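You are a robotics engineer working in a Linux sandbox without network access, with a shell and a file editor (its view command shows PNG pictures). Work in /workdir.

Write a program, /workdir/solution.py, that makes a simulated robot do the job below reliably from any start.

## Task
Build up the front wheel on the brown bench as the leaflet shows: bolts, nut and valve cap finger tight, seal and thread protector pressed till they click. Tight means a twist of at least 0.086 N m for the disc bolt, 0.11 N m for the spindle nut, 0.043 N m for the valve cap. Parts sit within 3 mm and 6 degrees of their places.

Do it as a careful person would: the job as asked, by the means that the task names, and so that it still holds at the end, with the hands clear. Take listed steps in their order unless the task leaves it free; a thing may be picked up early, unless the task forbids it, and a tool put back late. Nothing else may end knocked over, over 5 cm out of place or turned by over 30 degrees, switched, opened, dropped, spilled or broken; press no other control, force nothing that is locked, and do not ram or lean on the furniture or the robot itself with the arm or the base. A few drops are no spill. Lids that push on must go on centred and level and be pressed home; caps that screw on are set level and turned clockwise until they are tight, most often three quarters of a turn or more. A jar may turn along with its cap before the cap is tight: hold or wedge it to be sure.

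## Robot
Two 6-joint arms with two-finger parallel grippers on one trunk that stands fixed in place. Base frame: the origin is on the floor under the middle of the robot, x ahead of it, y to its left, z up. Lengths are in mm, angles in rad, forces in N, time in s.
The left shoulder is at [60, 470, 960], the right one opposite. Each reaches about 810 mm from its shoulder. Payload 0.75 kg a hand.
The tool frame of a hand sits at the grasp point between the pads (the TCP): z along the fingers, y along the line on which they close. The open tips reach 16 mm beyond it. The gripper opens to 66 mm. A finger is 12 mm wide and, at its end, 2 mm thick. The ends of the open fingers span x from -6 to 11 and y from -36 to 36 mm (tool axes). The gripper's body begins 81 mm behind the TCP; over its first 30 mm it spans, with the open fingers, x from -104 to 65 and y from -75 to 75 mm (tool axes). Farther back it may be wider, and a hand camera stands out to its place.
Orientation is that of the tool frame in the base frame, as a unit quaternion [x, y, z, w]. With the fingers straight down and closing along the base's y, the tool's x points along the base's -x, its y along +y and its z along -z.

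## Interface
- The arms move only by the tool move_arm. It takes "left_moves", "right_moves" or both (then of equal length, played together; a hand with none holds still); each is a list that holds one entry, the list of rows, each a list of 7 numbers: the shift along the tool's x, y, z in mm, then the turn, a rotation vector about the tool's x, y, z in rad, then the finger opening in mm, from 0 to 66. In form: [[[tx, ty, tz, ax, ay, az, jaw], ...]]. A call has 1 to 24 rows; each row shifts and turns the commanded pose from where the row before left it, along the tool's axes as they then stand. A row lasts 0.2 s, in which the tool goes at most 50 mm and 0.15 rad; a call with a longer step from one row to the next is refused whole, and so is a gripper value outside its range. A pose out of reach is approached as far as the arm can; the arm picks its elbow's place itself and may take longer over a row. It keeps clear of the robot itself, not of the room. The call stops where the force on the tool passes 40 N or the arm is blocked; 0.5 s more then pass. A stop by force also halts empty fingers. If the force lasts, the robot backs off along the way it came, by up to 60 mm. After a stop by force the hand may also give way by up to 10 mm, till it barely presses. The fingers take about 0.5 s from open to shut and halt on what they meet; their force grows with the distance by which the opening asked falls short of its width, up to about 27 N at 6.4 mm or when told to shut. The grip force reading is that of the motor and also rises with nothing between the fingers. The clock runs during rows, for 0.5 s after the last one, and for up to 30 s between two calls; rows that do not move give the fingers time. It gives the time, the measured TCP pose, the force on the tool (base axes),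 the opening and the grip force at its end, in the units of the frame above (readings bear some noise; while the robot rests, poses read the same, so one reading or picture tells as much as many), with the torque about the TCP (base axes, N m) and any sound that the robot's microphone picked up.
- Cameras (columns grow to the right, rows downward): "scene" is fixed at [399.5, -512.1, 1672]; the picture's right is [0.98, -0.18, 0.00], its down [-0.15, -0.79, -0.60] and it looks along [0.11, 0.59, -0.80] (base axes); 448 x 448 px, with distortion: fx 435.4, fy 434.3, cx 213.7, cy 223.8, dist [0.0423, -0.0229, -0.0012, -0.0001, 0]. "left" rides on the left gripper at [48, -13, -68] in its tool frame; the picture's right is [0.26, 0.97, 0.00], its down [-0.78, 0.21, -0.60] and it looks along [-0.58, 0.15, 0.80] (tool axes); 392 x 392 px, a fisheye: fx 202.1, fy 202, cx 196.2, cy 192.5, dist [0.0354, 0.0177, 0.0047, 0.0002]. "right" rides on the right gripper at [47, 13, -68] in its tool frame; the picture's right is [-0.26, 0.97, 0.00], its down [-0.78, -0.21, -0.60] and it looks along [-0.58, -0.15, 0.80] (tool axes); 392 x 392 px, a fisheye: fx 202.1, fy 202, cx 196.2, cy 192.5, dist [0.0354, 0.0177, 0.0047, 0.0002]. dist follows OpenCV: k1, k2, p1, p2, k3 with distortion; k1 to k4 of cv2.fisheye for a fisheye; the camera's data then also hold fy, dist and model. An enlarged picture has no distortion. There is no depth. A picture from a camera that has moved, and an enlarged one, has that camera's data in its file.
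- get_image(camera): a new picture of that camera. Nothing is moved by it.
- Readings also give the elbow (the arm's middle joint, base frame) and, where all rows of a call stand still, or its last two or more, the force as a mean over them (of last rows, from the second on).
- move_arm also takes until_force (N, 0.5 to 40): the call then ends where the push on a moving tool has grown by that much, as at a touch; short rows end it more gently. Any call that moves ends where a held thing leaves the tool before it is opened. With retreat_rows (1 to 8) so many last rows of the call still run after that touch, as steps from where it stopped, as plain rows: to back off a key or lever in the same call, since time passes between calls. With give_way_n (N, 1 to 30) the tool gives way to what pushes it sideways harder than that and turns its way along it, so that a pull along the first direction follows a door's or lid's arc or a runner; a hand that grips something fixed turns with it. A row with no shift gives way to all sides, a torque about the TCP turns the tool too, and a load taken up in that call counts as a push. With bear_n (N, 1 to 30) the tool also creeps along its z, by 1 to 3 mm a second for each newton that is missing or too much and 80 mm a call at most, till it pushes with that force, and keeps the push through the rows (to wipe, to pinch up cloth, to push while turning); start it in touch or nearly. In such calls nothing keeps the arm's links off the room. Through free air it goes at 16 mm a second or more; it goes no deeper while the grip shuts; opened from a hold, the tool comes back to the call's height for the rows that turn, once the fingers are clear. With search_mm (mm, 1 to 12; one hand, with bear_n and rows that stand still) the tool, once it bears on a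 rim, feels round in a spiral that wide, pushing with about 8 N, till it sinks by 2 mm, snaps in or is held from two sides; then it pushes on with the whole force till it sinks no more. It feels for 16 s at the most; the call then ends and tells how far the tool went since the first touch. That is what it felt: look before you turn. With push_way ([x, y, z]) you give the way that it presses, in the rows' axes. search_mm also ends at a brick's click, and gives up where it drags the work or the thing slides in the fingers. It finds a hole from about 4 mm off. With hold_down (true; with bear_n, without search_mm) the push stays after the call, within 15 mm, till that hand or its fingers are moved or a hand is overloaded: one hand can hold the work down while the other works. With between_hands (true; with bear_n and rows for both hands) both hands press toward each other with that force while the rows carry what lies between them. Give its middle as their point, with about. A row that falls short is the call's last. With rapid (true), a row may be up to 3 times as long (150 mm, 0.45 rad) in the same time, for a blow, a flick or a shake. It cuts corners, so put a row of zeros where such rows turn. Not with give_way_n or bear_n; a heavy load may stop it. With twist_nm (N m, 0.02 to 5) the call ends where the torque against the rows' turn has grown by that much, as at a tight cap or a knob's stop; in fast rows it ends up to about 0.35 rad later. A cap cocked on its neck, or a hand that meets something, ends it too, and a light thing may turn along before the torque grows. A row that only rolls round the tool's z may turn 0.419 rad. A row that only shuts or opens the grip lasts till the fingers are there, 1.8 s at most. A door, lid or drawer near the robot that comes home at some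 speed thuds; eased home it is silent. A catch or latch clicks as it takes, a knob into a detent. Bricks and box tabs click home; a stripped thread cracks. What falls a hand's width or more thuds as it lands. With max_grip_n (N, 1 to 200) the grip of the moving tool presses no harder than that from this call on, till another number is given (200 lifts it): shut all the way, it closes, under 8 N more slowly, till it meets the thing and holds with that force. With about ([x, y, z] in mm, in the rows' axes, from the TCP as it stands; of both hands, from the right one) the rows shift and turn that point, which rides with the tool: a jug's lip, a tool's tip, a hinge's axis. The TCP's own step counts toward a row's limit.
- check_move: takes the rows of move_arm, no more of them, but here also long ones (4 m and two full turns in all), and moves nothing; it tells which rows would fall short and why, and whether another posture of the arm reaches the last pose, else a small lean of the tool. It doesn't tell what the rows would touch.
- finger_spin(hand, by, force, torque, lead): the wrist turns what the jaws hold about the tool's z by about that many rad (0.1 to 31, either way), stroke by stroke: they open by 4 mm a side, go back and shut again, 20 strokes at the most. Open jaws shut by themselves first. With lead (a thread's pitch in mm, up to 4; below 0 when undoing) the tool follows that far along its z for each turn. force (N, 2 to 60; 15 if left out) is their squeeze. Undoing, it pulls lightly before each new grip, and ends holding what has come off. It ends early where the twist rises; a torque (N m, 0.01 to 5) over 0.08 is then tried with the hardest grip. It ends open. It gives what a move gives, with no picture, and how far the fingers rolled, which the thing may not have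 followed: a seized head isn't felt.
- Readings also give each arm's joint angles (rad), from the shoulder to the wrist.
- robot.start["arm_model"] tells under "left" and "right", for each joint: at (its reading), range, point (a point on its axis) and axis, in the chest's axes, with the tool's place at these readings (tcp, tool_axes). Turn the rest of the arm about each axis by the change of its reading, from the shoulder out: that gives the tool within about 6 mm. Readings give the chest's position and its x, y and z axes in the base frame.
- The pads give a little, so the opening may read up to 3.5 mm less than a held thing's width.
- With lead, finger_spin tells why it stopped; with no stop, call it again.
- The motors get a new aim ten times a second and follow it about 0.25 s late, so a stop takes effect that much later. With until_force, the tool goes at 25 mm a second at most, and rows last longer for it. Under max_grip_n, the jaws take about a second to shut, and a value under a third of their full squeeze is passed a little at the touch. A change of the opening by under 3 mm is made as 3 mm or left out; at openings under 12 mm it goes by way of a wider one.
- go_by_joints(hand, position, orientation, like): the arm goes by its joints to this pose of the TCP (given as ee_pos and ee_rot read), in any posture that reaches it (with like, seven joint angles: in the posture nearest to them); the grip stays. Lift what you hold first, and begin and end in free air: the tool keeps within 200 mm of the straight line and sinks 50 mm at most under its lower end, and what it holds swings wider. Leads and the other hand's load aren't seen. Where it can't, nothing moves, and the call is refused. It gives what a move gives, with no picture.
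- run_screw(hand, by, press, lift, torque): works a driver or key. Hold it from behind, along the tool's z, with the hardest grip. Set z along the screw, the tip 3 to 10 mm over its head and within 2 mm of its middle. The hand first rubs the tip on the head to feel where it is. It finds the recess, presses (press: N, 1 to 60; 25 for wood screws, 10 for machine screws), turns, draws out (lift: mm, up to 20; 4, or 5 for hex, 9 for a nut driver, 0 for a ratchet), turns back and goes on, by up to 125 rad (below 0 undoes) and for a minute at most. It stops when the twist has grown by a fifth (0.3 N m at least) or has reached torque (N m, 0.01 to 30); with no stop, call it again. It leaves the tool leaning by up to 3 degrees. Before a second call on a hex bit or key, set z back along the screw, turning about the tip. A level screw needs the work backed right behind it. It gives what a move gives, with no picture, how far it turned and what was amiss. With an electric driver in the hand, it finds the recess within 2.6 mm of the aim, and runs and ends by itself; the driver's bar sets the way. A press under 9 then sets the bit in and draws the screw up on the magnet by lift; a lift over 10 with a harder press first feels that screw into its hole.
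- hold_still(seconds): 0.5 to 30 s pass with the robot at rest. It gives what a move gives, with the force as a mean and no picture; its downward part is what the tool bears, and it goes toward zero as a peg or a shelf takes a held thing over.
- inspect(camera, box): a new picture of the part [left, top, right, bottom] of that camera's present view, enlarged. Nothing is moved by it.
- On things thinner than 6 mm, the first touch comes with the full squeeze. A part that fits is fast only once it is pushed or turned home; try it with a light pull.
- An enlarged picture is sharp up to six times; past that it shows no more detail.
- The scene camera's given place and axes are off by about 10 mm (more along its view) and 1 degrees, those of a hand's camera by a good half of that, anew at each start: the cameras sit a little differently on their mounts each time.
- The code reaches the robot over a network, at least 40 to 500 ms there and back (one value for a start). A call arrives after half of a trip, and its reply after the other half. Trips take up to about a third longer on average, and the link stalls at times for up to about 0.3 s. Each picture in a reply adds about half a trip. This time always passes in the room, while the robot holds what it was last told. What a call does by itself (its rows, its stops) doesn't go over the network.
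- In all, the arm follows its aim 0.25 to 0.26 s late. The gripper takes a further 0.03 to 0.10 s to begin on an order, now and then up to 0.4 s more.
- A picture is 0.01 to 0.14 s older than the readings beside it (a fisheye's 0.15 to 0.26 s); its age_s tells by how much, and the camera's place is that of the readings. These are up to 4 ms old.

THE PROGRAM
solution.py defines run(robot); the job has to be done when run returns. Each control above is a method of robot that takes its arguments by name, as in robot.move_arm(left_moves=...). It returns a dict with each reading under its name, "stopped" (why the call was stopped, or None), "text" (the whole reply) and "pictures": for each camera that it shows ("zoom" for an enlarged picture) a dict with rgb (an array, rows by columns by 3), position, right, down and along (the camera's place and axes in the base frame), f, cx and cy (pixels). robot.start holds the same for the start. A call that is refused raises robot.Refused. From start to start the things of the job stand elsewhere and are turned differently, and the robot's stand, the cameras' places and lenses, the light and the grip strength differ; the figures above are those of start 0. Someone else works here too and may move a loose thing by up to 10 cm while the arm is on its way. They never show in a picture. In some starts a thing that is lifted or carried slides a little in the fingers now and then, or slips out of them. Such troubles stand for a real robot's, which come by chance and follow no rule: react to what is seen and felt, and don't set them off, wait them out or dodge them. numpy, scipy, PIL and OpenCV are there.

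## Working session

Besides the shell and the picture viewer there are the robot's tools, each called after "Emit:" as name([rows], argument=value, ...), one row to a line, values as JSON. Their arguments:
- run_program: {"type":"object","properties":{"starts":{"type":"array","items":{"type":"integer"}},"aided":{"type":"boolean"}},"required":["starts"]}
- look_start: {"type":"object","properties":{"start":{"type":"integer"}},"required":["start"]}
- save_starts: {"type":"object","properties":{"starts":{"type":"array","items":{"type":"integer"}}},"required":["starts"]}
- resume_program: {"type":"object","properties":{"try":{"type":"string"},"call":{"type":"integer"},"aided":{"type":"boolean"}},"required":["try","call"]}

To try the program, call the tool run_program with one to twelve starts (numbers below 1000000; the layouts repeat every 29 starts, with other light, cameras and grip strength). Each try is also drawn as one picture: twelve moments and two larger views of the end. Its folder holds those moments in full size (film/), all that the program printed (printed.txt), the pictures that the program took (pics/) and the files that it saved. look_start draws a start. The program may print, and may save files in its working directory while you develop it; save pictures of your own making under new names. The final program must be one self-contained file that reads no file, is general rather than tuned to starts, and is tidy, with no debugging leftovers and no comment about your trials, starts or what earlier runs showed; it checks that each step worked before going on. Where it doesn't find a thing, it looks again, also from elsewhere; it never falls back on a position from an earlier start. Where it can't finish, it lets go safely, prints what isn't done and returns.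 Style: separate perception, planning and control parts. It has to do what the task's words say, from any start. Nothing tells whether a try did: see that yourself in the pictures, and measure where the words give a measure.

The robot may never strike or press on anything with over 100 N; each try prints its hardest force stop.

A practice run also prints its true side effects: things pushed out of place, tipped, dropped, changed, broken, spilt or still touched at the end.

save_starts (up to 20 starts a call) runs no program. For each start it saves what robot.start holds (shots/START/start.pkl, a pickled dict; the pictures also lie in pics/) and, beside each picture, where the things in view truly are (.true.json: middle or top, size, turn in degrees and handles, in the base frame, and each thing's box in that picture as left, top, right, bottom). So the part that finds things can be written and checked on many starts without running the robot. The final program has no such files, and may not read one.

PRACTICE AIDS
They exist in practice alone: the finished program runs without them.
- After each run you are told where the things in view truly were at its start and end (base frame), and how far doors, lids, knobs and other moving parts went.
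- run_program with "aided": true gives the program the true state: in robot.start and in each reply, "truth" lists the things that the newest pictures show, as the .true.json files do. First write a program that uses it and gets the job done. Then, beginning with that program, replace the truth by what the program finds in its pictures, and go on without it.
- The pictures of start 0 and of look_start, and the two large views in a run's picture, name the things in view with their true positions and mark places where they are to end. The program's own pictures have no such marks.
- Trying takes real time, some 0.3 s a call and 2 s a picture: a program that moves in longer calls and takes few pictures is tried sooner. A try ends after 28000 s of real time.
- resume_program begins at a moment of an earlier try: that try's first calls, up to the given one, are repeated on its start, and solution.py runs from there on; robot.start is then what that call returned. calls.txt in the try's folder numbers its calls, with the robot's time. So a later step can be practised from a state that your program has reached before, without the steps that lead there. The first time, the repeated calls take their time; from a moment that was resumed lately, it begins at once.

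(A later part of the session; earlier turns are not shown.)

```bash
cd /workdir; ls -R runs/003_start7; head -c 4000 runs/003_start7/printed.txt; cat runs/003_start7/calls.txt
cat > /workdir/mont.py <<'E'
import sys
from PIL import Image, ImageDraw
import os
def mont(files,out,cols=2,size=None,label=True):
    ims=[Image.open(f).convert('RGB') for f in files]
    if size: ims=[i.resize((size,int(size*i.height/i.width)),Image.LANCZOS) for i in ims]
    w=max(i.width for i in ims);h=max(i.height for i in ims)
    rows=(len(ims)+cols-1)//cols
    o=Image.new('RGB',(w*cols,h*rows))
    for k,i in enumerate(ims):
        if label: ImageDraw.Draw(i).text((2,2),os.path.basename(files[k])[:-4],fill=(255,255,0))
        o.paste(i,((k%cols)*w,(k//cols)*h))
    o.save(out)
if __name__=='__main__':
    mont(sys.argv[4:],sys.argv[1],int(sys.argv[2]),int(sys.argv[3]))
E
cd runs/003_start7; python3 /workdir/mont.py /tmp/m.png 2 700 leaf1.png leaf2.png leaf3.png leaf4.png;  python3 /workdir/mont.py /tmp/m2.png 2 500 hub.png valve.png disc.png parts.png
```

```text
runs/003_start7:
calls.txt
disc.png
film
film.png
hub.png
leaf.png
leaf1.png
leaf2.png
leaf3.png
leaf4.png
parts.png
pics
printed.txt
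solution.py
valve.png

runs/003_start7/film:
00_0s.png
01_0s.png
02_0s.png
03_0s.png
04_0s.png
05_0s.png
06_2s.png
07_2s.png
08_2s.png
09_2s.png
10_2s.png
11_2s.png

runs/003_start7/pics:
000_left.json
000_left.png
000_right.json
000_right.png
000_scene.json
000_scene.png
001_zoom.json
001_zoom.png
002_zoom.json
002_zoom.png
003_zoom.json
003_zoom.png
004_zoom.json
004_zoom.png
005_zoom.json
005_zoom.png
006_zoom.json
006_zoom.png
007_zoom.json
007_zoom.png
008_zoom.json
008_zoom.png
009_zoom.json
009_zoom.png
[{"name": "long distance tube", "centre": [663.0, -170.0, 770.0], "size": [19.0, 18.0, 60.0], "yaw": -78.0, "tilt": 0, "foot_top_z": [740.0, 800.0]}, {"name": "ball bearing", "centre": [453.0, -104.0, 746.0], "size": [37.0, 37.0, 12.0], "yaw": 81.0, "tilt": 0, "foot_top_z": [740.0, 752.0]}, {"name": "brake disc", "centre": [417.0, 686.0, 758.0], "size": [220.0, 220.0, 4.0], "yaw": -70.0, "tilt": 0, "foot_top_z": [756.0, 759.0]}, {"name": "short collar", "centre": [368.0, -94.0, 751.0], "size": [21.0, 21.0, 22.0], "yaw": 21.0, "tilt": 0, "foot_top_z": [740.0, 761.0]}, {"name": "spindle washer", "centre": [289.0, -72.0, 755.0], "size": [26.0, 25.0, 2.0], "yaw": -112.0, "tilt": 0, "foot_top_z": [754.0, 756.0]}, {"name": "dust seal", "centre": [315.0, -131.0, 744.0], "size": [37.0, 37.0, 8.0], "yaw": -82.0, "tilt": 0, "foot_top_z": [740.0, 747.0]}, {"name": "disc bolt", "centre": [258.0, -217.0, 758.0], "size": [16.0, 16.0, 24.0], "yaw": -82.0, "tilt": 0, "foot_top_z": [746.0, 770.0]}, {"name": "disc bolt", "centre": [298.0, -212.0, 758.0], "size": [16.0, 16.0, 24.0], "yaw": -82.0, "tilt": 0, "foot_top_z": [746.0, 770.0]}, {"name": "disc bolt", "centre": [337.0, -207.0, 758.0], "size": [16.0, 16.0, 24.0], "yaw": -82.0, "tilt": 0, "foot_top_z": [746.0, 770.0]}, {"name":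 "disc bolt", "centre": [377.0, -201.0, 758.0], "size": [16.0, 16.0, 24.0], "yaw": -82.0, "tilt": 0, "foot_top_z": [746.0, 770.0]}, {"name": "spindle nut", "centre": [274.0, 7.0, 745.0], "size": [19.0, 22.0, 10.0], "yaw": -70.0, "tilt": 0, "foot_top_z": [740.0, 750.0]}, {"name": "thread protector", "centre": [314.0, 484.0, 748.0], "size": [19.0, 19.0, 16.0], "yaw": -128.0, "tilt": 0, "foot_top_z": [740.0, 756.0]}, {"name": "valve cap", "centre": [262.0, 48.0, 748.0], "size": [12.0, 12.0, 15.0], "yaw": -111.0, "tilt": 0, "foot_top_z": [740.0, 755.0]}, {"name": "washer peg", "centre": [289.0, -72.0, 749.0], "size": [32.0, 32.0, 18.0], "yaw": -112.0, "tilt": 0, "foot_top_z": [740.0, 758.0]}, {"name": "bolt block", "centre": [318.0, -209.0, 750.0], "size": [36.0, 156.0, 20.0], "yaw": -82.0, "tilt": 0, "foot_top_z": [740.0, 760.0]}, {"name": "bench wheel", "centre": [555.0, 230.0, 826.0], "size": [566.0, 566.0, 167.0], "yaw": -90.0, "tilt": 0, "foot_top_z": [743.0, 910.0]}]
['Refused', '__class__', '__copy__', '__deepcopy__', '__delattr__', '__dict__', '__dir__', '__doc__', '__eq__', '__firstlineno__', '__format__', '__ge__', '__getattr__', '__getattribute__', '__getstate__', '__gt__', '__hash__', '__init__', '__init_subclass__', '__le__', '__lt__', '__module__', '__ne__', '__new__', '__reduce__', '__reduce_ex__', '__repr__', '__setattr__', '__sizeof__', '__static_attributes__', '__str__', '__subclasshook__', '__weakref__', '_answer', '_n', 'start']
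leaf (448, 448, 3) {'position': array([ 210.6,  122.3, 2011.3]), 'right': array([ 0.096 , -0.9954,  0.    ]), 'down': array([-0.9784, -0.0944, -0.184 ]), 'along': array([ 0.1832,  0.0177, -0.9829]), 'f': 974.6, 'cx': 279.5, 'cy': 553.3, 'age_s': 0.045}
2.37 times; it has an f, cx and cy of its own
leaf1 (448, 448, 3) {'position': array([ 210.6,  122.3, 2011.3]), 'right': array([ 0.096 , -0.9954,  0.    ]), 'down': array([-0.9784, -0.0944, -0.184 ]), 'along': array([ 0.1832,  0.0177, -0.9829]), 'f': 2061.0, 'cx': 565.3, 'cy': 1088.5, 'age_s': 0.042}
5.01 times; it has an f, cx and cy of its own
leaf2 (448, 448, 3) {'position': array([ 210.6,  122.3, 2011.3]), 'right': array([ 0.096 , -0.9954,  0.    ]), 'down': array([-0.9784, -0.0944, -0.184 ]), 'along': array([ 0.1832,  0.0177, -0.9829]), 'f': 1950.0, 'cx': 135.1, 'cy': 1030.9, 'age_s': 0.026}
4.74 times; it has an f, cx and cy of its own
leaf3 (448, 448, 3) {'position': array([ 210.6,  122.3, 2011.3]), 'right': array([ 0.096 , -0.9954,  0.    ]), 'down': array([-0.9784, -0.0944, -0.184 ]), 'along': array([ 0.1832,  0.0177, -0.9829]), 'f': 2059.0, 'cx': 541.0, 'cy': 890.9, 'age_s': 0.033}
5.01 times; it has an f, cx and cy of its own
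leaf4 (448, 448, 3) {'position': array([ 21 0.1 s inspect
2 0.3 s inspect
3 0.6 s inspect
4 0.8 s inspect
5 1.0 s inspect
6 1.3 s inspect
7 1.5 s inspect
8 1.8 s inspect
9 2.1 s inspect
```

View /tmp/m.png

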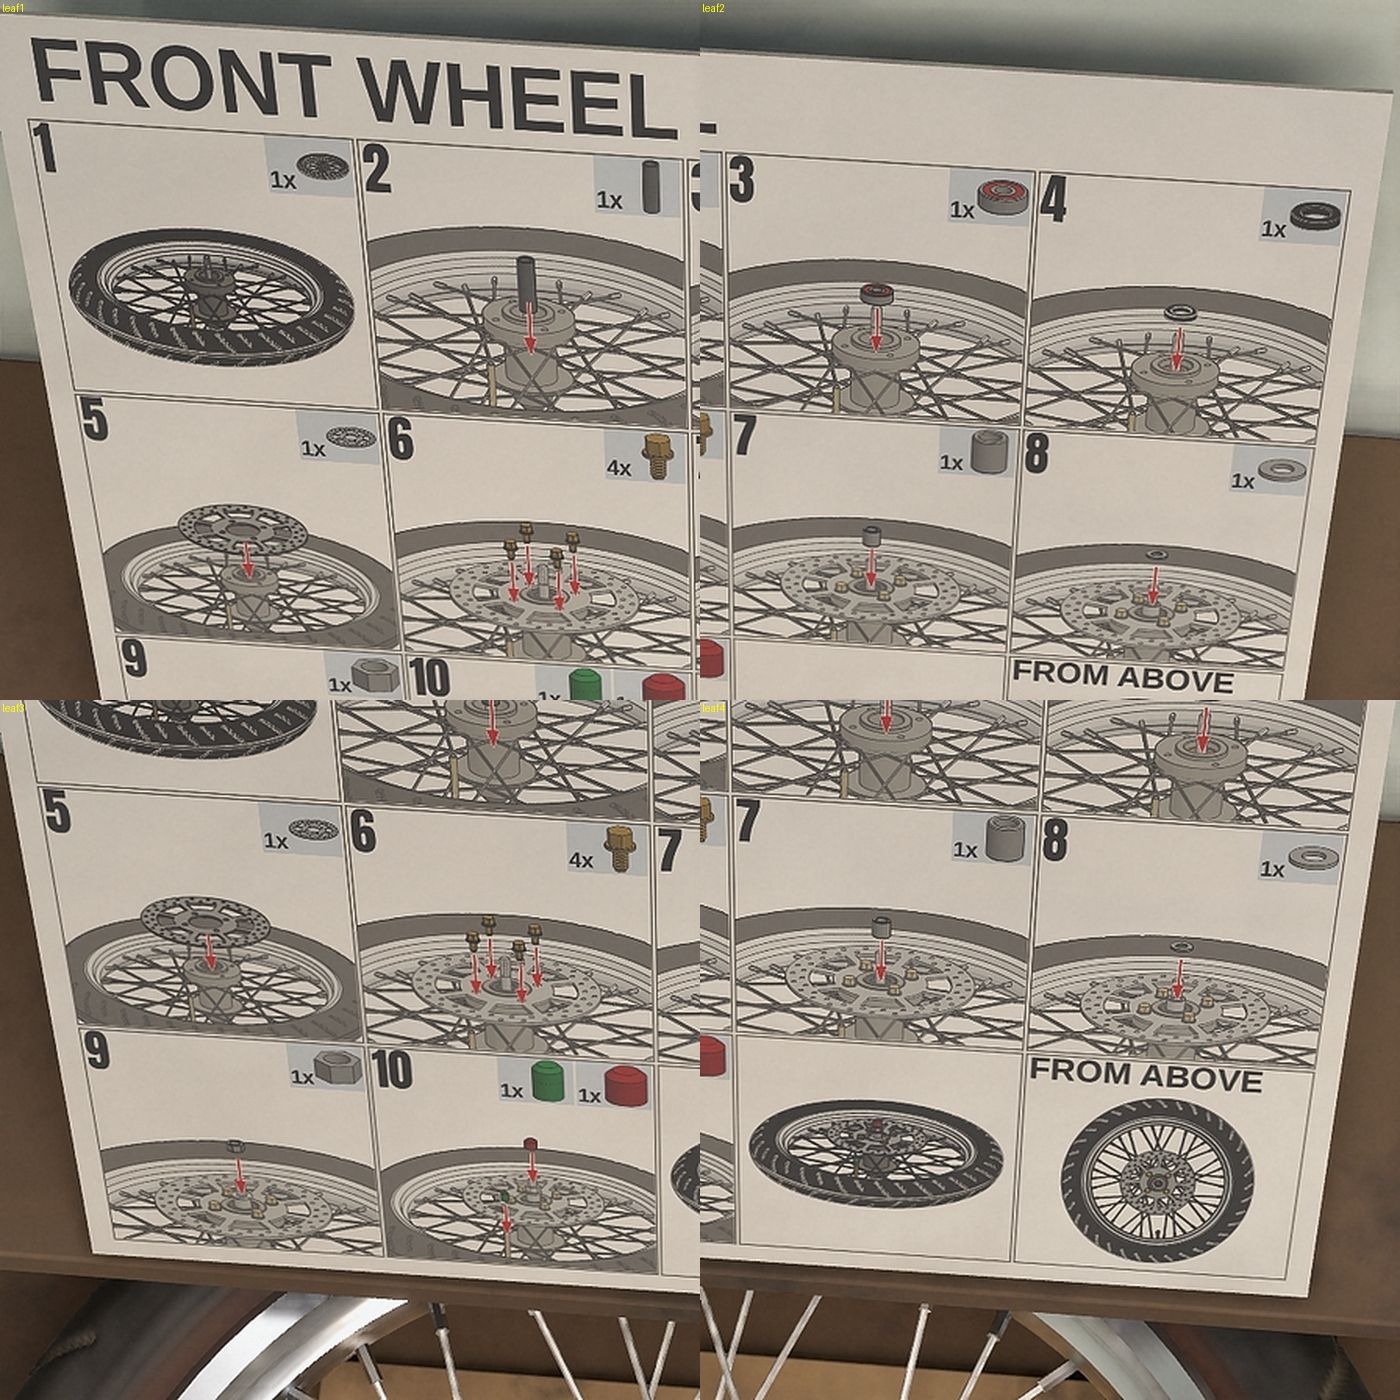

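View /tmp/m2.png

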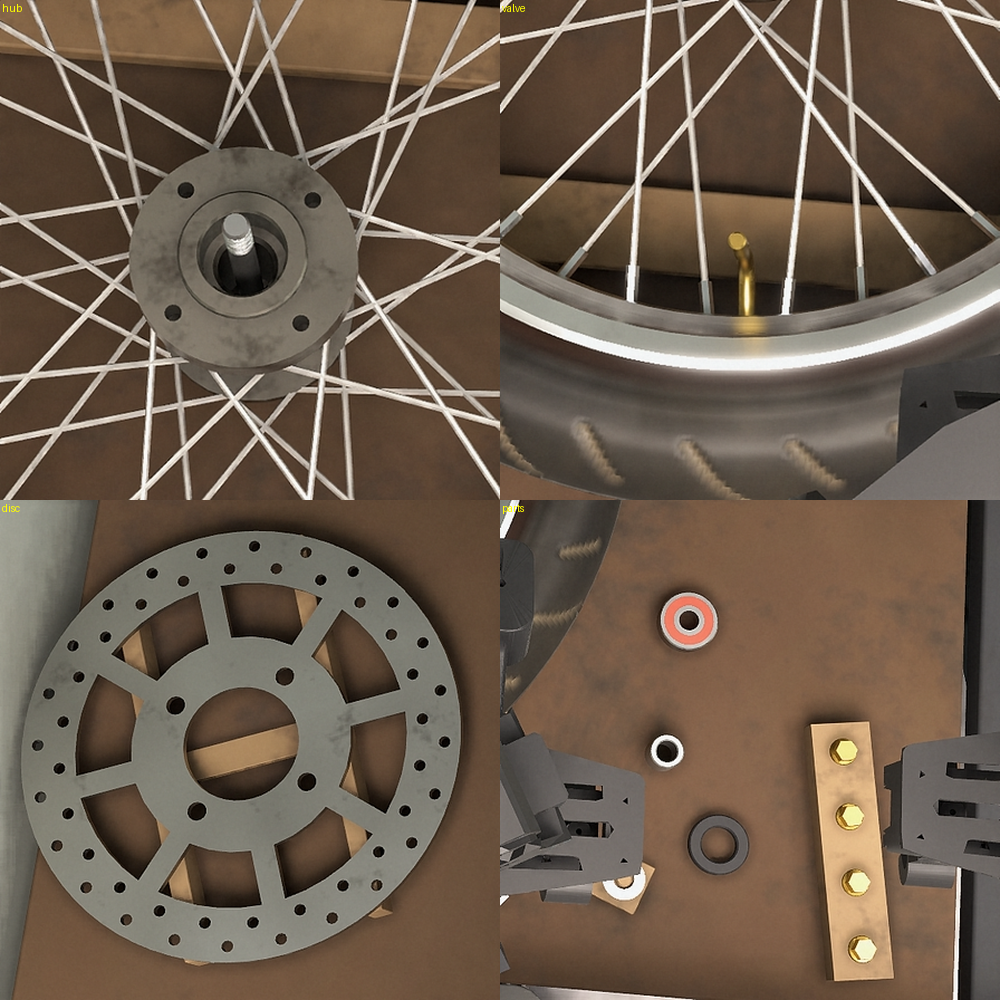

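View /workdir/runs/003_start7/film.png

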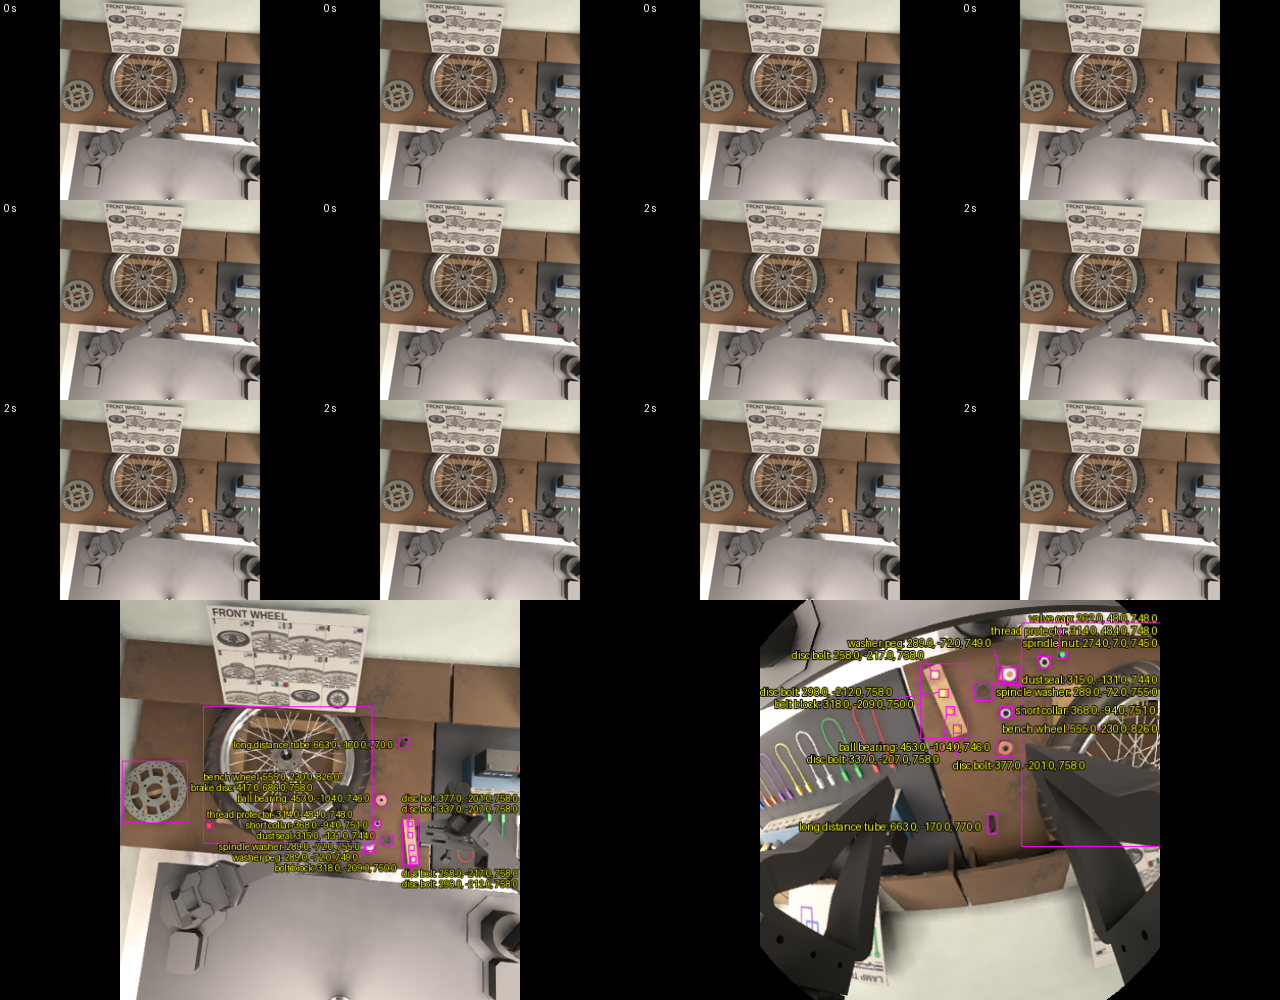

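```bash
cd /workdir; python3 - <<'E'
import json,pickle
import numpy as np
from scipy.spatial.transform import Rotation as R
np.set_printoptions(precision=3,suppress=True,linewidth=200)
for i in range(0,29,2):
    s=pickle.load(open(f'shots/{i}/start.pkl','rb'))
    o=[]
    for h in ['left','right']:
        p=s['pictures'][h]; Rt=R.from_quat(s[h+'_ee_rot']).as_matrix(); t=np.array(s[h+'_ee_pos'])
        Rc=np.c_[p['right'],p['down'],p['along']]
        print(i,h,t,(Rt.T@(p['position']-t)).round(1),R.from_matrix(Rt.T@Rc).as_rotvec(),p['f'],p['cx'],p['cy'],p.get('model'),p['rgb'].shape[:2],s['arm_model'][h]['point'][1],s['chest position'])
E
```

```text
0 left [ 284.4   49.9 1063.1] [ 48.5 -12.3 -70.4] [-0.543 -0.418  1.264] 202.1 196.2 192.5 fisheye (392, 392) [60.0, 470.0, 0.0] [0.0, 0.1, 960.1]
0 right [ 336.7 -247.6 1088.4] [ 48.1  12.5 -67.3] [-0.447 -0.584  1.759] 202.1 196.2 192.5 fisheye (392, 392) [60.0, -470.0, 0.0] [0.0, 0.1, 960.1]
2 left [ 277.5   82.  1062.8] [ 48.4 -12.9 -70.5] [-0.543 -0.418  1.265] 202.1 196.2 192.5 fisheye (392, 392) [60.0, 470.0, 0.0] [-0.1, -0.2, 960.0]
2 right [ 330.1 -257.  1119.5] [ 47.8  12.8 -67.5] [-0.446 -0.583  1.76 ] 202.1 196.2 192.5 fisheye (392, 392) [60.0, -470.0, 0.0] [-0.1, -0.2, 960.0]
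4 left [ 265.4  113.5 1063.6] [ 48.4 -12.4 -70.1] [-0.545 -0.419  1.264] 202.1 196.2 192.5 fisheye (392, 392) [60.0, 470.0, 0.0] [0.0, 0.1, 960.1]
4 right [ 263.3 -118.6 1111.2] [ 47.7  12.6 -67.3] [-0.45  -0.583  1.759] 202.1 196.2 192.5 fisheye (392, 392) [60.0, -470.0, 0.0] [0.0, 0.1, 960.1]
6 left [ 279.    72.9 1063. ] [ 48.2 -12.8 -70. ] [-0.544 -0.416  1.266] 202.1 196.2 192.5 fisheye (392, 392) [60.0, 470.0, 0.0] [-0.0, -0.0, 960.2]
6 right [ 356.1 -216.8 1063.9] [ 48.   12.6 -67.5] [-0.447 -0.582  1.762] 202.1 196.2 192.5 fisheye (392, 392) [60.0, -470.0, 0.0] [-0.0, -0.0, 960.2]
8 left [ 281.8   61.  1063.1] [ 48.5 -12.5 -70.1] [-0.542 -0.419  1.265] 202.1 196.2 192.5 fisheye (392, 392) [60.0, 470.0, 0.0] [-0.0, -0.1, 960.0]
8 right [ 280.9 -215.7 1155. ] [ 48.   12.6 -67.6] [-0.448 -0.582  1.76 ] 202.1 196.2 192.5 fisheye (392, 392) [60.0, -470.0, 0.0] [-0.0, -0.1, 960.0]
10 left [ 282.9   54.  1063.3] [ 48.4 -12.6 -70.4] [-0.545 -0.418  1.261] 202.1 196.2 192.5 fisheye (392, 392) [60.0, 470.0, 0.0] [0.0, 0.0, 959.9]
10 right [ 344.7 -336.  1064.9] [ 48.   12.5 -67.3] [-0.45  -0.581  1.758] 202.1 196.2 192.5 fisheye (392, 392) [60.0, -470.0, 0.0] [0.0, 0.0, 959.9]
12 left [ 283.8   49.9 1062.9] [ 48.2 -12.3 -70.1] [-0.543 -0.416  1.264] 202.1 196.2 192.5 fisheye (392, 392) [60.0, 470.0, 0.0] [-0.1, -0.1, 960.0]
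12 right [ 346.8 -232.3 1063.6] [ 47.9  12.2 -67.4] [-0.448 -0.581  1.758] 202.1 196.2 192.5 fisheye (392, 392) [60.0, -470.0, 0.0] [-0.1, -0.1, 960.0]
14 left [ 281.2   64.8 1063.7] [ 48.7 -12.4 -70. ] [-0.543 -0.418  1.264] 202.1 196.2 192.5 fisheye (392, 392) [60.0, 470.0, 0.0] [0.0, -0.0, 959.9]
14 right [ 303.6 -179.9 1109.7] [ 47.9  12.4 -67.6] [-0.446 -0.583  1.758] 202.1 196.2 192.5 fisheye (392, 392) [60.0, -470.0, 0.0] [0.0, -0.0, 959.9]
16 left [ 287.3   20.3 1062.8] [ 48.4 -12.2 -70.1] [-0.543 -0.419  1.265] 202.1 196.2 192.5 fisheye (392, 392) [60.0, 470.0, 0.0] [0.1, -0.1, 959.9]
16 right [ 393.1 -339.5 1064.7] [ 48.1  12.4 -67.8] [-0.446 -0.582  1.76 ] 202.1 196.2 192.5 fisheye (392, 392) [60.0, -470.0, 0.0] [0.1, -0.1, 959.9]
18 left [ 286.    34.5 1062.8] [ 48.1 -12.4 -70.1] [-0.543 -0.419  1.265] 202.1 196.2 192.5 fisheye (392, 392) [60.0, 470.0, 0.0] [-0.1, 0.0, 960.0]
18 right [ 280.1 -215.9 1125.8] [ 47.9  12.8 -67.8] [-0.447 -0.583  1.76 ] 202.1 196.2 192.5 fisheye (392, 392) [60.0, -470.0, 0.0] [-0.1, 0.0, 960.0]
20 left [ 273.1   93.7 1063.7] [ 47.8 -12.2 -69.6] [-0.543 -0.418  1.262] 202.1 196.2 192.5 fisheye (392, 392) [60.0, 470.0, 0.0] [0.0, 0.1, 959.9]
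20 right [ 379.4 -244.2 1064. ] [ 48.   12.7 -67.5] [-0.448 -0.583  1.756] 202.1 196.2 192.5 fisheye (392, 392) [60.0, -470.0, 0.0] [0.0, 0.1, 959.9]
22 left [ 282.6   55.5 1063.3] [ 48.2 -12.2 -70.2] [-0.543 -0.418  1.265] 202.1 196.2 192.5 fisheye (392, 392) [60.0, 470.0, 0.0] [-0.1, -0.0, 960.0]
22 right [ 292.5 -199.4 1136.9] [ 47.9  12.7 -67.4] [-0.448 -0.582  1.76 ] 202.1 196.2 192.5 fisheye (392, 392) [60.0, -470.0, 0.0] [-0.1, -0.0, 960.0]
24 left [ 271.1   97.6 1105.3] [ 48.2 -12.3 -70.4] [-0.544 -0.418  1.265] 202.1 196.2 192.5 fisheye (392, 392) [60.0, 470.0, 0.0] [0.1, 0.1, 959.9]
24 right [ 311.9 -165.7 1064.2] [ 48.2  12.4 -67.4] [-0.448 -0.582  1.76 ] 202.1 196.2 192.5 fisheye (392, 392) [60.0, -470.0, 0.0] [0.1, 0.1, 959.9]
26 left [ 266.3  113.5 1109. ] [ 48.3 -12.5 -70.1] [-0.544 -0.419  1.262] 202.1 196.2 192.5 fisheye (392, 392) [60.0, 470.0, 0.0] [0.0, 0.3, 959.8]
26 right [ 265.2 -114.2 1098.6] [ 47.9  12.8 -67.4] [-0.449 -0.583  1.758] 202.1 196.2 192.5 fisheye (392, 392) [60.0, -470.0, 0.0] [0.0, 0.3, 959.8]
28 left [ 277.1   81.1 1063.4] [ 48.4 -12.5 -70.4] [-0.544 -0.419  1.263] 202.1 196.2 192.5 fisheye (392, 392) [60.0, 470.0, 0.0] [0.0, 0.1, 959.8]
28 right [ 344.3 -236.7 1063.8] [ 48.   12.5 -67.7] [-0.448 -0.581  1.759] 202.1 196.2 192.5 fisheye (392, 392) [60.0, -470.0, 0.0] [0.0, 0.1, 959.8]
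```

```bash
cd /workdir
cat > solution.py <<'E'
from PIL import Image
import numpy as np, json, time, os
from scipy.spatial.transform import Rotation as R
np.set_printoptions(precision=2,suppress=True,linewidth=200)
def run(robot):
    print(os.getcwd())
    def show(tag,r,t0,h='left'):
        print(tag,'real %.1f'%(time.time()-t0),'t',r['time_s'],r[h+'_ee_pos'],r[h+'_ee_rot'],r[h+'_wrist_force'],r[h+'_gripper_width'],r['stopped'],list(r['pictures']))
    def mv(tag,rows,**k):
        t0=time.time(); r=robot.move_arm(left_moves=[rows],**k); show(tag,r,t0); return r
    z=[0,0,0,0,0,0,66]
    r=mv('zero',[z]); print(r['text']); print(r.keys())
    mv('zero',[z])
    mv('go',[[-20,18,5,0,0,0,66]]*10)
    mv('zero',[z]);mv('zero',[z])
    for i in range(6): mv('y+1',[[0,1,0,0,0,0,66]])
    for i in range(6): mv('y-1',[[0,-1,0,0,0,0,66]])
    for i in range(6): mv('z+1',[[0,0,1,0,0,0,66]])
    for i in range(6): mv('z-1',[[0,0,-1,0,0,0,66]])
    t0=time.time(); r=robot.get_image(camera='left'); print(time.time()-t0,r.keys(),r['text'])
    t0=time.time(); r=robot.inspect(camera='left',box=[96,92,296,292]); print(time.time()-t0,r.keys(),r['text'],{k:v for k,v in r['pictures']['zoom'].items() if k!='rgb'})
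    mv('close',[[0,0,0,0,0,0,20]]*3)
    t0=time.time(); r=robot.inspect(camera='left',box=[146,142,246,242]); print(time.time()-t0,r.keys(),r['text'],{k:v for k,v in r['pictures']['zoom'].items() if k!='rgb'})
    t0=time.time(); r=robot.inspect(camera='left',box=[246,42,346,142]); print(time.time()-t0,r.keys(),r['text'],{k:v for k,v in r['pictures']['zoom'].items() if k!='rgb'})
    r=robot.check_move(left_moves=[[[-200,0,100,0,0,0,20]]]); print(r)
E
```

```text
(no output)
```

Emit:
run_program(starts=[7])

```text
start 7: the program ran to its end; ended at 28 s after 35 calls; force stops 0; side effects: none; picture: runs/004_start7/film.png
truly, at the start (base frame, mm): long distance tube middle [663.0, -170.0, 770.0], turned -78.0 degrees; ball bearing middle [453.0, -104.0, 746.0], turned 81.0 degrees; brake disc middle [417.0, 686.0, 758.0], turned -70.0 degrees; short collar middle [368.0, -94.0, 751.0], turned 21.0 degrees; spindle washer middle [289.0, -72.0, 755.0], turned -112.0 degrees; dust seal middle [315.0, -131.0, 744.0], turned -82.0 degrees; disc bolt middle [258.0, -217.0, 758.0], turned -82.0 degrees; disc bolt middle [298.0, -212.0, 758.0], turned -82.0 degrees; disc bolt middle [337.0, -207.0, 758.0], turned -82.0 degrees; disc bolt middle [377.0, -201.0, 758.0], turned -82.0 degrees; spindle nut middle [274.0, 7.0, 745.0], turned -70.0 degrees; thread protector middle [314.0, 484.0, 748.0], turned -128.0 degrees; valve cap middle [262.0, 48.0, 748.0], turned -111.0 degrees; washer peg middle [289.0, -72.0, 749.0], turned -112.0 degrees; bolt block middle [318.0, -209.0, 750.0], turned -82.0 degrees; bench wheel middle [555.0, 230.0, 826.0], turned -90.0 degrees
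truly, at the end (base frame, mm): long distance tube middle [663.0, -170.0, 770.0], turned -78.0 degrees; ball bearing middle [453.0, -104.0, 746.0], turned 81.0 degrees; brake disc middle [417.0, 686.0, 758.0], turned -70.0 degrees; short collar middle [368.0, -94.0, 751.0], turned 21.0 degrees; spindle washer middle [289.0, -72.0, 755.0], turned -112.0 degrees; dust seal middle [315.0, -131.0, 744.0], turned -82.0 degrees; disc bolt middle [258.0, -217.0, 758.0], turned -82.0 degrees; disc bolt middle [298.0, -212.0, 758.0], turned -82.0 degrees; disc bolt middle [337.0, -207.0, 758.0], turned -82.0 degrees; disc bolt middle [377.0, -201.0, 758.0], turned -82.0 degrees; spindle nut middle [274.0, 7.0, 745.0], turned -70.0 degrees; thread protector middle [314.0, 484.0, 748.0], turned -128.0 degrees; valve cap middle [262.0, 48.0, 748.0], turned -111.0 degrees; bench wheel middle [555.0, 230.0, 826.0], turned -90.0 degrees; leaflet middle [795.0, 232.0, 1033.0], turned -89.0 degrees; bolt block middle [318.0, -209.0, 750.0], turned -82.0 degrees
.0, 0.003, -0.006] [4.0, -2.0, 5.1] 66.0 None []
z+1 real 0.4 t 19.6 [482.9, 240.7, 1032.1] [0.002, 1.0, 0.003, -0.005] [5.2, -2.2, 6.1] 66.0 None []
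z+1 real 0.4 t 20.4 [482.6, 240.9, 1029.4] [0.002, 1.0, 0.003, -0.006] [5.3, -2.8, 5.6] 66.0 None []
z-1 real 0.4 t 21.2 [482.6, 240.9, 1029.3] [0.002, 1.0, 0.003, -0.006] [2.5, -1.0, 2.1] 66.0 None []
z-1 real 0.4 t 22.1 [482.2, 241.0, 1029.4] [0.002, 1.0, 0.004, -0.007] [-2.0, 1.1, -0.5] 66.0 None []
z-1 real 0.5 t 22.9 [481.4, 241.3, 1029.8] [0.002, 1.0, 0.005, -0.009] [-14.2, 7.9, -5.8] 66.0 None []
z-1 real 0.4 t 23.7 [481.2, 241.4, 1031.0] [0.002, 1.0, 0.005, -0.009] [-14.7, 8.3, -6.7] 66.0 None []
z-1 real 0.4 t 24.5 [481.6, 241.1, 1032.7] [0.002, 1.0, 0.005, -0.008] [-15.0, 8.6, -7.2] 66.0 None []
z-1 real 0.4 t 25.3 [481.2, 241.3, 1032.8] [0.002, 1.0, 0.005, -0.009] [-12.5, 7.2, -5.5] 66.0 None []
0.4958362579345703 dict_keys(['stopped', 'text', 'taken', 'pictures']) taken
0.38620781898498535 dict_keys(['stopped', 'text', '1.68 times; it has an f, cx and cy of its own', 'pictures']) 1.68 times; it has an f, cx and cy of its own {'position': array([ 434.1,  228.4, 1103.6]), 'right': array([-0.25,  0.97,  0.02]), 'down': array([0.79, 0.2 , 0.58]), 'along': array([ 0.56,  0.16, -0.81]), 'f': 338.6, 'cx': 196.2, 'cy': 196.9, 'age_s': 0.241}
close real 0.7 t 27.2 [481.0, 240.7, 1032.9] [0.002, 1.0, 0.004, -0.01] [-10.2, 5.0, -4.4] 20.2 None []
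0.4687042236328125 dict_keys(['stopped', 'text', '3.77 times; it has an f, cx and cy of its own', 'pictures']) 3.77 times; it has an f, cx and cy of its own {'position': array([ 434.1,  227.9, 1104.3]), 'right': array([-0.25,  0.97,  0.01]), 'down': array([0.79, 0.2 , 0.58]), 'along': array([ 0.56,  0.16, -0.81]), 'f': 762.7, 'cx': 196.7, 'cy': 197.6, 'age_s': 0.249}
0.35902833938598633 dict_keys(['stopped', 'text', '2.33 times; it has an f, cx and cy of its own', 'pictures']) 2.33 times; it has an f, cx and cy of its own {'position': array([ 434.1,  227.9, 1104.3]), 'right': array([-0.25,  0.97,  0.01]), 'down': array([0.79, 0.2 , 0.58]), 'along': array([ 0.56,  0.16, -0.81]), 'f': 471.5, 'cx': -120.2, 'cy': 514.1, 'age_s': 0.243}
{'stopped': None, 'text': 'left hand would fall short: row 1 (row 1: the arm is stretched; short by 128.0 mm and 0.0 rad; no clear posture reaches the last pose from here)', 'left hand would fall short': 'row 1 (row 1: the arm is stretched; short by 128.0 mm and 0.0 rad; no clear posture reaches the last pose from here)', 'pictures': {}}
```

```bash
cd /workdir; cat $(ls -d runs/* | tail -1)/printed.txt | head -c 6000
```

```text
/workdir/runs/004_start7
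zero real 0.4 t 0.8 [281.6, 59.8, 1083.9] [0.003, 1.0, 0.008, -0.005] [-2.5, 4.5, -3.0] 66.0 None []
time_s: 0.8
left_ee_pos: [281.6, 59.8, 1083.9]
left_ee_rot: [0.003, 1.0, 0.008, -0.005]
left_wrist_force: [-2.5, 4.5, -3.0]
left_mean force: [-1.47, 3.01, -2.58]
left_wrist_torque: [-0.29, -0.06, 0.01]
left_gripper_width: 66.0
left_grip_force: 0.0
left_joint angles: [1.075, 0.433, 0.0, 0.88, 0.003, 1.847, 1.07]
left_elbow: [145.9, 312.0, 1207.1]
right_ee_pos: [300.6, -186.4, 1122.6]
right_ee_rot: [-0.001, 1.0, -0.007, -0.006]
right_wrist_force: [-5.4, -7.4, -5.7]
right_mean force: [-4.65, -5.82, -6.28]
right_wrist_torque: [0.28, -0.25, 0.02]
right_gripper_width: 66.0
right_grip_force: 0.0
right_joint angles: [0.867, 0.08, 0.0, 1.262, 0.0, 1.819, 0.864]
right_elbow: [113.9, -406.2, 1253.9]
left joints allow a turn about the tool's z of: [4.014, -1.92]
chest position: [-0.0, 0.1, 960.0]
chest axes: [[1.0, 0.0, 0.0], [0.0, 1.0, 0.0], [0.0, 0.0, 1.0]]
dict_keys(['stopped', 'text', 'time_s', 'left_ee_pos', 'left_ee_rot', 'left_wrist_force', 'left_mean force', 'left_wrist_torque', 'left_gripper_width', 'left_grip_force', 'left_joint angles', 'left_elbow', 'right_ee_pos', 'right_ee_rot', 'right_wrist_force', 'right_mean force', 'right_wrist_torque', 'right_gripper_width', 'right_grip_force', 'right_joint angles', 'right_elbow', "left joints allow a turn about the tool's z of", 'chest position', 'chest axes', 'pictures'])
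zero real 0.3 t 1.6 [281.6, 59.8, 1083.9] [0.003, 1.0, 0.008, -0.005] [-2.0, 2.7, -4.1] 66.0 None []
go real 1.1 t 4.2 [480.5, 241.4, 1033.8] [0.0, 1.0, 0.006, -0.01] [-15.5, 9.0, -6.0] 66.0 None []
zero real 0.4 t 5.0 [480.9, 241.1, 1033.8] [0.0, 1.0, 0.005, -0.008] [-14.5, 8.1, -6.8] 66.0 None []
zero real 0.5 t 5.8 [480.9, 241.1, 1033.8] [0.0, 1.0, 0.005, -0.008] [-15.3, 7.8, -6.5] 66.0 None []
y+1 real 0.4 t 6.7 [481.2, 240.9, 1034.2] [0.002, 1.0, 0.005, -0.008] [-8.2, 3.7, -2.1] 66.0 None []
y+1 real 0.4 t 7.5 [481.4, 240.8, 1034.2] [0.002, 1.0, 0.005, -0.008] [0.8, -1.4, 1.4] 66.0 None []
y+1 real 0.4 t 8.3 [482.0, 241.2, 1034.2] [0.002, 1.0, 0.004, -0.008] [5.6, -2.6, 4.9] 66.0 None []
y+1 real 0.4 t 9.1 [481.7, 242.5, 1032.5] [0.002, 1.0, 0.005, -0.009] [10.5, -5.4, 5.6] 66.0 None []
y+1 real 0.4 t 9.9 [481.9, 242.9, 1032.5] [0.003, 1.0, 0.005, -0.009] [2.5, -1.1, 1.1] 66.0 None []
y+1 real 0.4 t 10.7 [482.2, 244.1, 1031.0] [0.003, 1.0, 0.006, -0.01] [11.8, -7.4, 6.5] 66.0 None []
y-1 real 0.5 t 11.5 [482.2, 244.1, 1031.0] [0.003, 1.0, 0.006, -0.01] [1.3, -1.1, -0.3] 66.0 None []
y-1 real 0.4 t 12.3 [482.1, 244.1, 1031.0] [0.003, 1.0, 0.006, -0.01] [-3.4, 3.1, -4.0] 66.0 None []
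y-1 real 0.4 t 13.1 [481.9, 244.2, 1031.0] [0.002, 1.0, 0.006, -0.011] [-9.2, 5.0, -6.1] 66.0 None []
y-1 real 0.4 t 13.9 [481.7, 243.6, 1031.4] [0.002, 1.0, 0.006, -0.011] [-11.1, 7.3, -7.4] 66.0 None []
y-1 real 0.4 t 14.8 [481.4, 243.1, 1031.4] [0.002, 1.0, 0.006, -0.011] [-7.7, 3.7, -4.5] 66.0 None []
y-1 real 0.4 t 15.6 [480.6, 241.8, 1031.6] [0.002, 1.0, 0.006, -0.011] [-13.0, 7.8, -7.0] 66.0 None []
z+1 real 0.4 t 16.4 [481.3, 241.3, 1032.4] [0.002, 1.0, 0.005, -0.01] [-13.4, 8.0, -8.4] 66.0 None []
z+1 real 0.5 t 17.2 [481.5, 241.2, 1032.4] [0.002, 1.0, 0.005, -0.009] [-5.1, 3.8, -1.1] 66.0 None []
z+1 real 0.4 t 18.0 [482.0, 241.1, 1032.7] [0.002, 1.0, 0.004, -0.008] [-1.8, 1.3, 0.9] 66.0 None []
z+1 real 0.4 t 18.8 [482.6, 240.9, 1032.4] [0.002, 1.0, 0.003, -0.006] [4.0, -2.0, 5.1] 66.0 None []
z+1 real 0.4 t 19.6 [482.9, 240.7, 1032.1] [0.002, 1.0, 0.003, -0.005] [5.2, -2.2, 6.1] 66.0 None []
z+1 real 0.4 t 20.4 [482.6, 240.9, 1029.4] [0.002, 1.0, 0.003, -0.006] [5.3, -2.8, 5.6] 66.0 None []
z-1 real 0.4 t 21.2 [482.6, 240.9, 1029.3] [0.002, 1.0, 0.003, -0.006] [2.5, -1.0, 2.1] 66.0 None []
z-1 real 0.4 t 22.1 [482.2, 241.0, 1029.4] [0.002, 1.0, 0.004, -0.007] [-2.0, 1.1, -0.5] 66.0 None []
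z-1 real 0.5 t 22.9 [481.4, 241.3, 1029.8] [0.002, 1.0, 0.005, -0.009] [-14.2, 7.9, -5.8] 66.0 None []
z-1 real 0.4 t 23.7 [481.2, 241.4, 1031.0] [0.002, 1.0, 0.005, -0.009] [-14.7, 8.3, -6.7] 66.0 None []
z-1 real 0.4 t 24.5 [481.6, 241.1, 1032.7] [0.002, 1.0, 0.005, -0.008] [-15.0, 8.6, -7.2] 66.0 None []
z-1 real 0.4 t 25.3 [481.2, 241.3, 1032.8] [0.002, 1.0, 0.005, -0.009] [-12.5, 7.2, -5.5] 66.0 None []
0.4958362579345703 dict_keys(['stopped', 'text', 'taken', 'pictures']) taken
0.38620781898498535 dict_keys(['stopped', 'text', '1.68 times; it has an f, cx and cy of its own', 'pictures']) 1.68 times; it has an f, cx and cy of its own {'position': array([ 434.1,  228.4, 1103.6]), 'right': array([-0.25,  0.97,  0.02]), 'down': array([0.79, 0.2 , 0.58]), 'along': array([ 0.56,  0.16, -0.81]), 'f': 338.6, 'cx': 196.2, 'cy': 196.9, 'age_s': 0.241}
close real 0.7 t 27.2 [481.0, 240.7, 1032.9] [0.002, 1.0, 0.004, -0.01] [-10.2, 5.0, -4.4] 20.2 None []
0.4687042236328125 dict_keys(['stopped', 'text', '3.77 times; it has an f, cx and cy of its own', 'pictures']) 3.77 times; it has an f, cx and cy of its own {'position': array([ 434.1,  227.9, 1104.3]), 'right': array([-0.25,  0.97,  0.01]), 'down': array([0.79, 0.2 , 0.58]), 'along': array([ 0.56,  0.16, -0.81]), 'f': 762.7, 'cx': 196.7, 'cy': 197.6, 'age_s': 0.249}
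0.35902833938598633 dict_keys(['stopped', 'text', '2.33 times; it has an f, cx and cy of its own', 'pictures']) 2.33 times; it has an f, cx and cy of its own {'position': array([ 434.1,  227.9, 1104.3]), 'right': array([-0.25,  0.97,  0.01]), 'down': array([0.79, 0.2 , 0.58]), 'along': array([ 0.56,  0.16, -0.81]), 'f': 471.5, 'cx': -120.2, 'cy': 514.1, 'age_s': 0.243}
{'stopped': None, 'text': 'left hand would fall short: row 1 (row 1: the arm is stretched; short by 128.0 mm and 0.0 rad; no clear posture reaches the last pose from here)', 'left hand would fall short': 'row 1 (row 1: the arm is stretched; short by 128.0 mm and 0.0 rad; no clear posture reaches the last pose from here)', 'pictures': {}}
```

```bash
cd /workdir/runs/004_start7/pics; ls *.png; python3 /workdir/mont.py /tmp/m.png 2 600 $(ls *.png | grep -v 000_)
```

```text
000_left.png
000_right.png
000_scene.png
034_left.png
035_zoom.png
038_zoom.png
039_zoom.png
```

View /tmp/m.png

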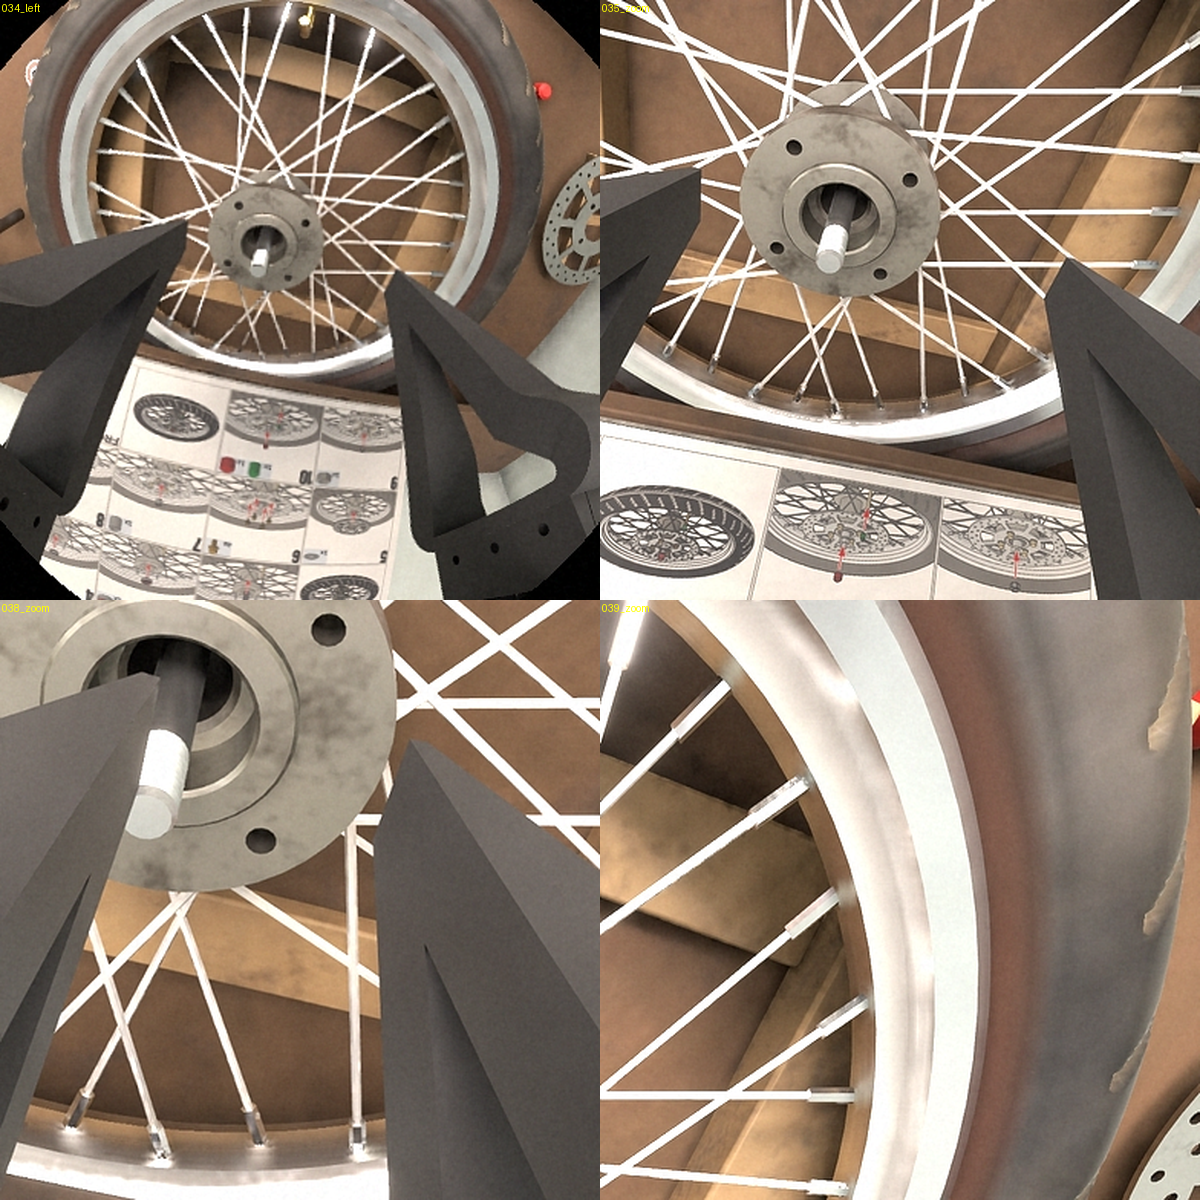

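```bash
cd /workdir; mkdir -p dev; cat > dev/geo0.py <<'E'
import numpy as np, cv2
def project(p,X):
    Rc=np.c_[p['right'],p['down'],p['along']]
    q=(np.asarray(X,float)-np.asarray(p['position']))@Rc
    x=q[...,0]/q[...,2];y=q[...,1]/q[...,2]
    m=p.get('model')
    if m=='fisheye':
        rr=np.hypot(q[...,0],q[...,1])+1e-9
        th=np.arctan2(rr,q[...,2]);k=p['dist']
        td=th*(1+k[0]*th**2+k[1]*th**4+k[2]*th**6+k[3]*th**8)
        x=q[...,0]/rr*td;y=q[...,1]/rr*td
    elif m=='radial':
        k=p['dist'];r2=x*x+y*y;s=1+k[0]*r2+k[1]*r2*r2+k[4]*r2**3
        x,y=x*s+2*k[2]*x*y+k[3]*(r2+2*x*x),y*s+k[2]*(r2+2*y*y)+2*k[3]*x*y
    return np.stack([p['f']*x+p['cx'],p.get('fy',p['f'])*y+p['cy']],-1)
def ortho(p,c,half,step,z):
    g=np.arange(-half,half+1e-6,step)
    X=np.stack(np.broadcast_arrays(c[0]-g[:,None],c[1]-g[None,:],z),-1)
    uv=project(p,X).astype(np.float32)
    return cv2.remap(p['rgb'],uv[...,0],uv[...,1],cv2.INTER_LINEAR)
E
python3 - <<'E'
import sys; sys.path.insert(0,'dev')
from geo0 import *
import pickle
from PIL import Image
S=[pickle.load(open(f'shots/{i}/start.pkl','rb')) for i in range(29)]
ims=[]
for i,s in enumerate(S):
    best=[]
    a=np.linspace(0,2*np.pi,120)
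    for x in range(505,806,50):
        for y in range(30,431,50):
            sc=0
            for cam in ['scene','left']:
                p=s['pictures'][cam];g=p['rgb'].min(2).astype(np.float32)
                def ring(r):
                    uv=project(p,np.c_[x+r*np.cos(a),y+r*np.sin(a),0*a+825]).astype(np.float32)
                    return cv2.remap(g,uv[None,:,0],uv[None,:,1],1)[0]
                sc+=np.mean([ring(r) for r in (200,210,220)])-np.mean([ring(r) for r in (245,255,265)])
            best.append((sc,x,y))
    sc,x,y=max(best)
    print(i,x,y,'D=%.0f'%np.hypot(x-60,y-470),end=' | ')
    o=ortho(s['pictures']['scene'],(x,y),320,4,840); o[80,:]=255;o[:,80]=255; ims.append(o)
ims+=[ims[0]*0]*3
Image.fromarray(np.vstack([np.hstack(ims[r*8:r*8+8]) for r in range(4)])).save('/tmp/m.png')
E
pip list 2>/dev/null | head -50; which gcc g++ cc
```

```text
0 705 180 D=707 | 1 655 180 D=662 | 2 555 230 D=550 | 3 605 130 D=642 | 4 755 280 D=721 | 5 555 280 D=530 | 6 805 230 D=783 | 7 555 230 D=550 | 8 505 230 D=506 | 9 755 380 D=701 | 10 705 180 D=707 | 11 705 180 D=707 | 12 605 230 D=596 | 13 705 130 D=729 | 14 655 280 D=625 | 15 705 230 D=688 | 16 655 180 D=662 | 17 655 180 D=662 | 18 755 230 D=735 | 19 605 280 D=577 | 20 605 230 D=596 | 21 605 330 D=563 | 22 605 230 D=596 | 23 605 230 D=596 | 24 655 230 D=642 | 25 555 230 D=550 | 26 605 280 D=577 | 27 805 230 D=783 | 28 655 230 D=642 | which: no gcc in (/usr/local/sbin:/usr/local/bin:/usr/sbin:/usr/bin:/sbin:/bin)
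which: no g++ in (/usr/local/sbin:/usr/local/bin:/usr/sbin:/usr/bin:/sbin:/bin)
which: no cc in (/usr/local/sbin:/usr/local/bin:/usr/sbin:/usr/bin:/sbin:/bin)
```

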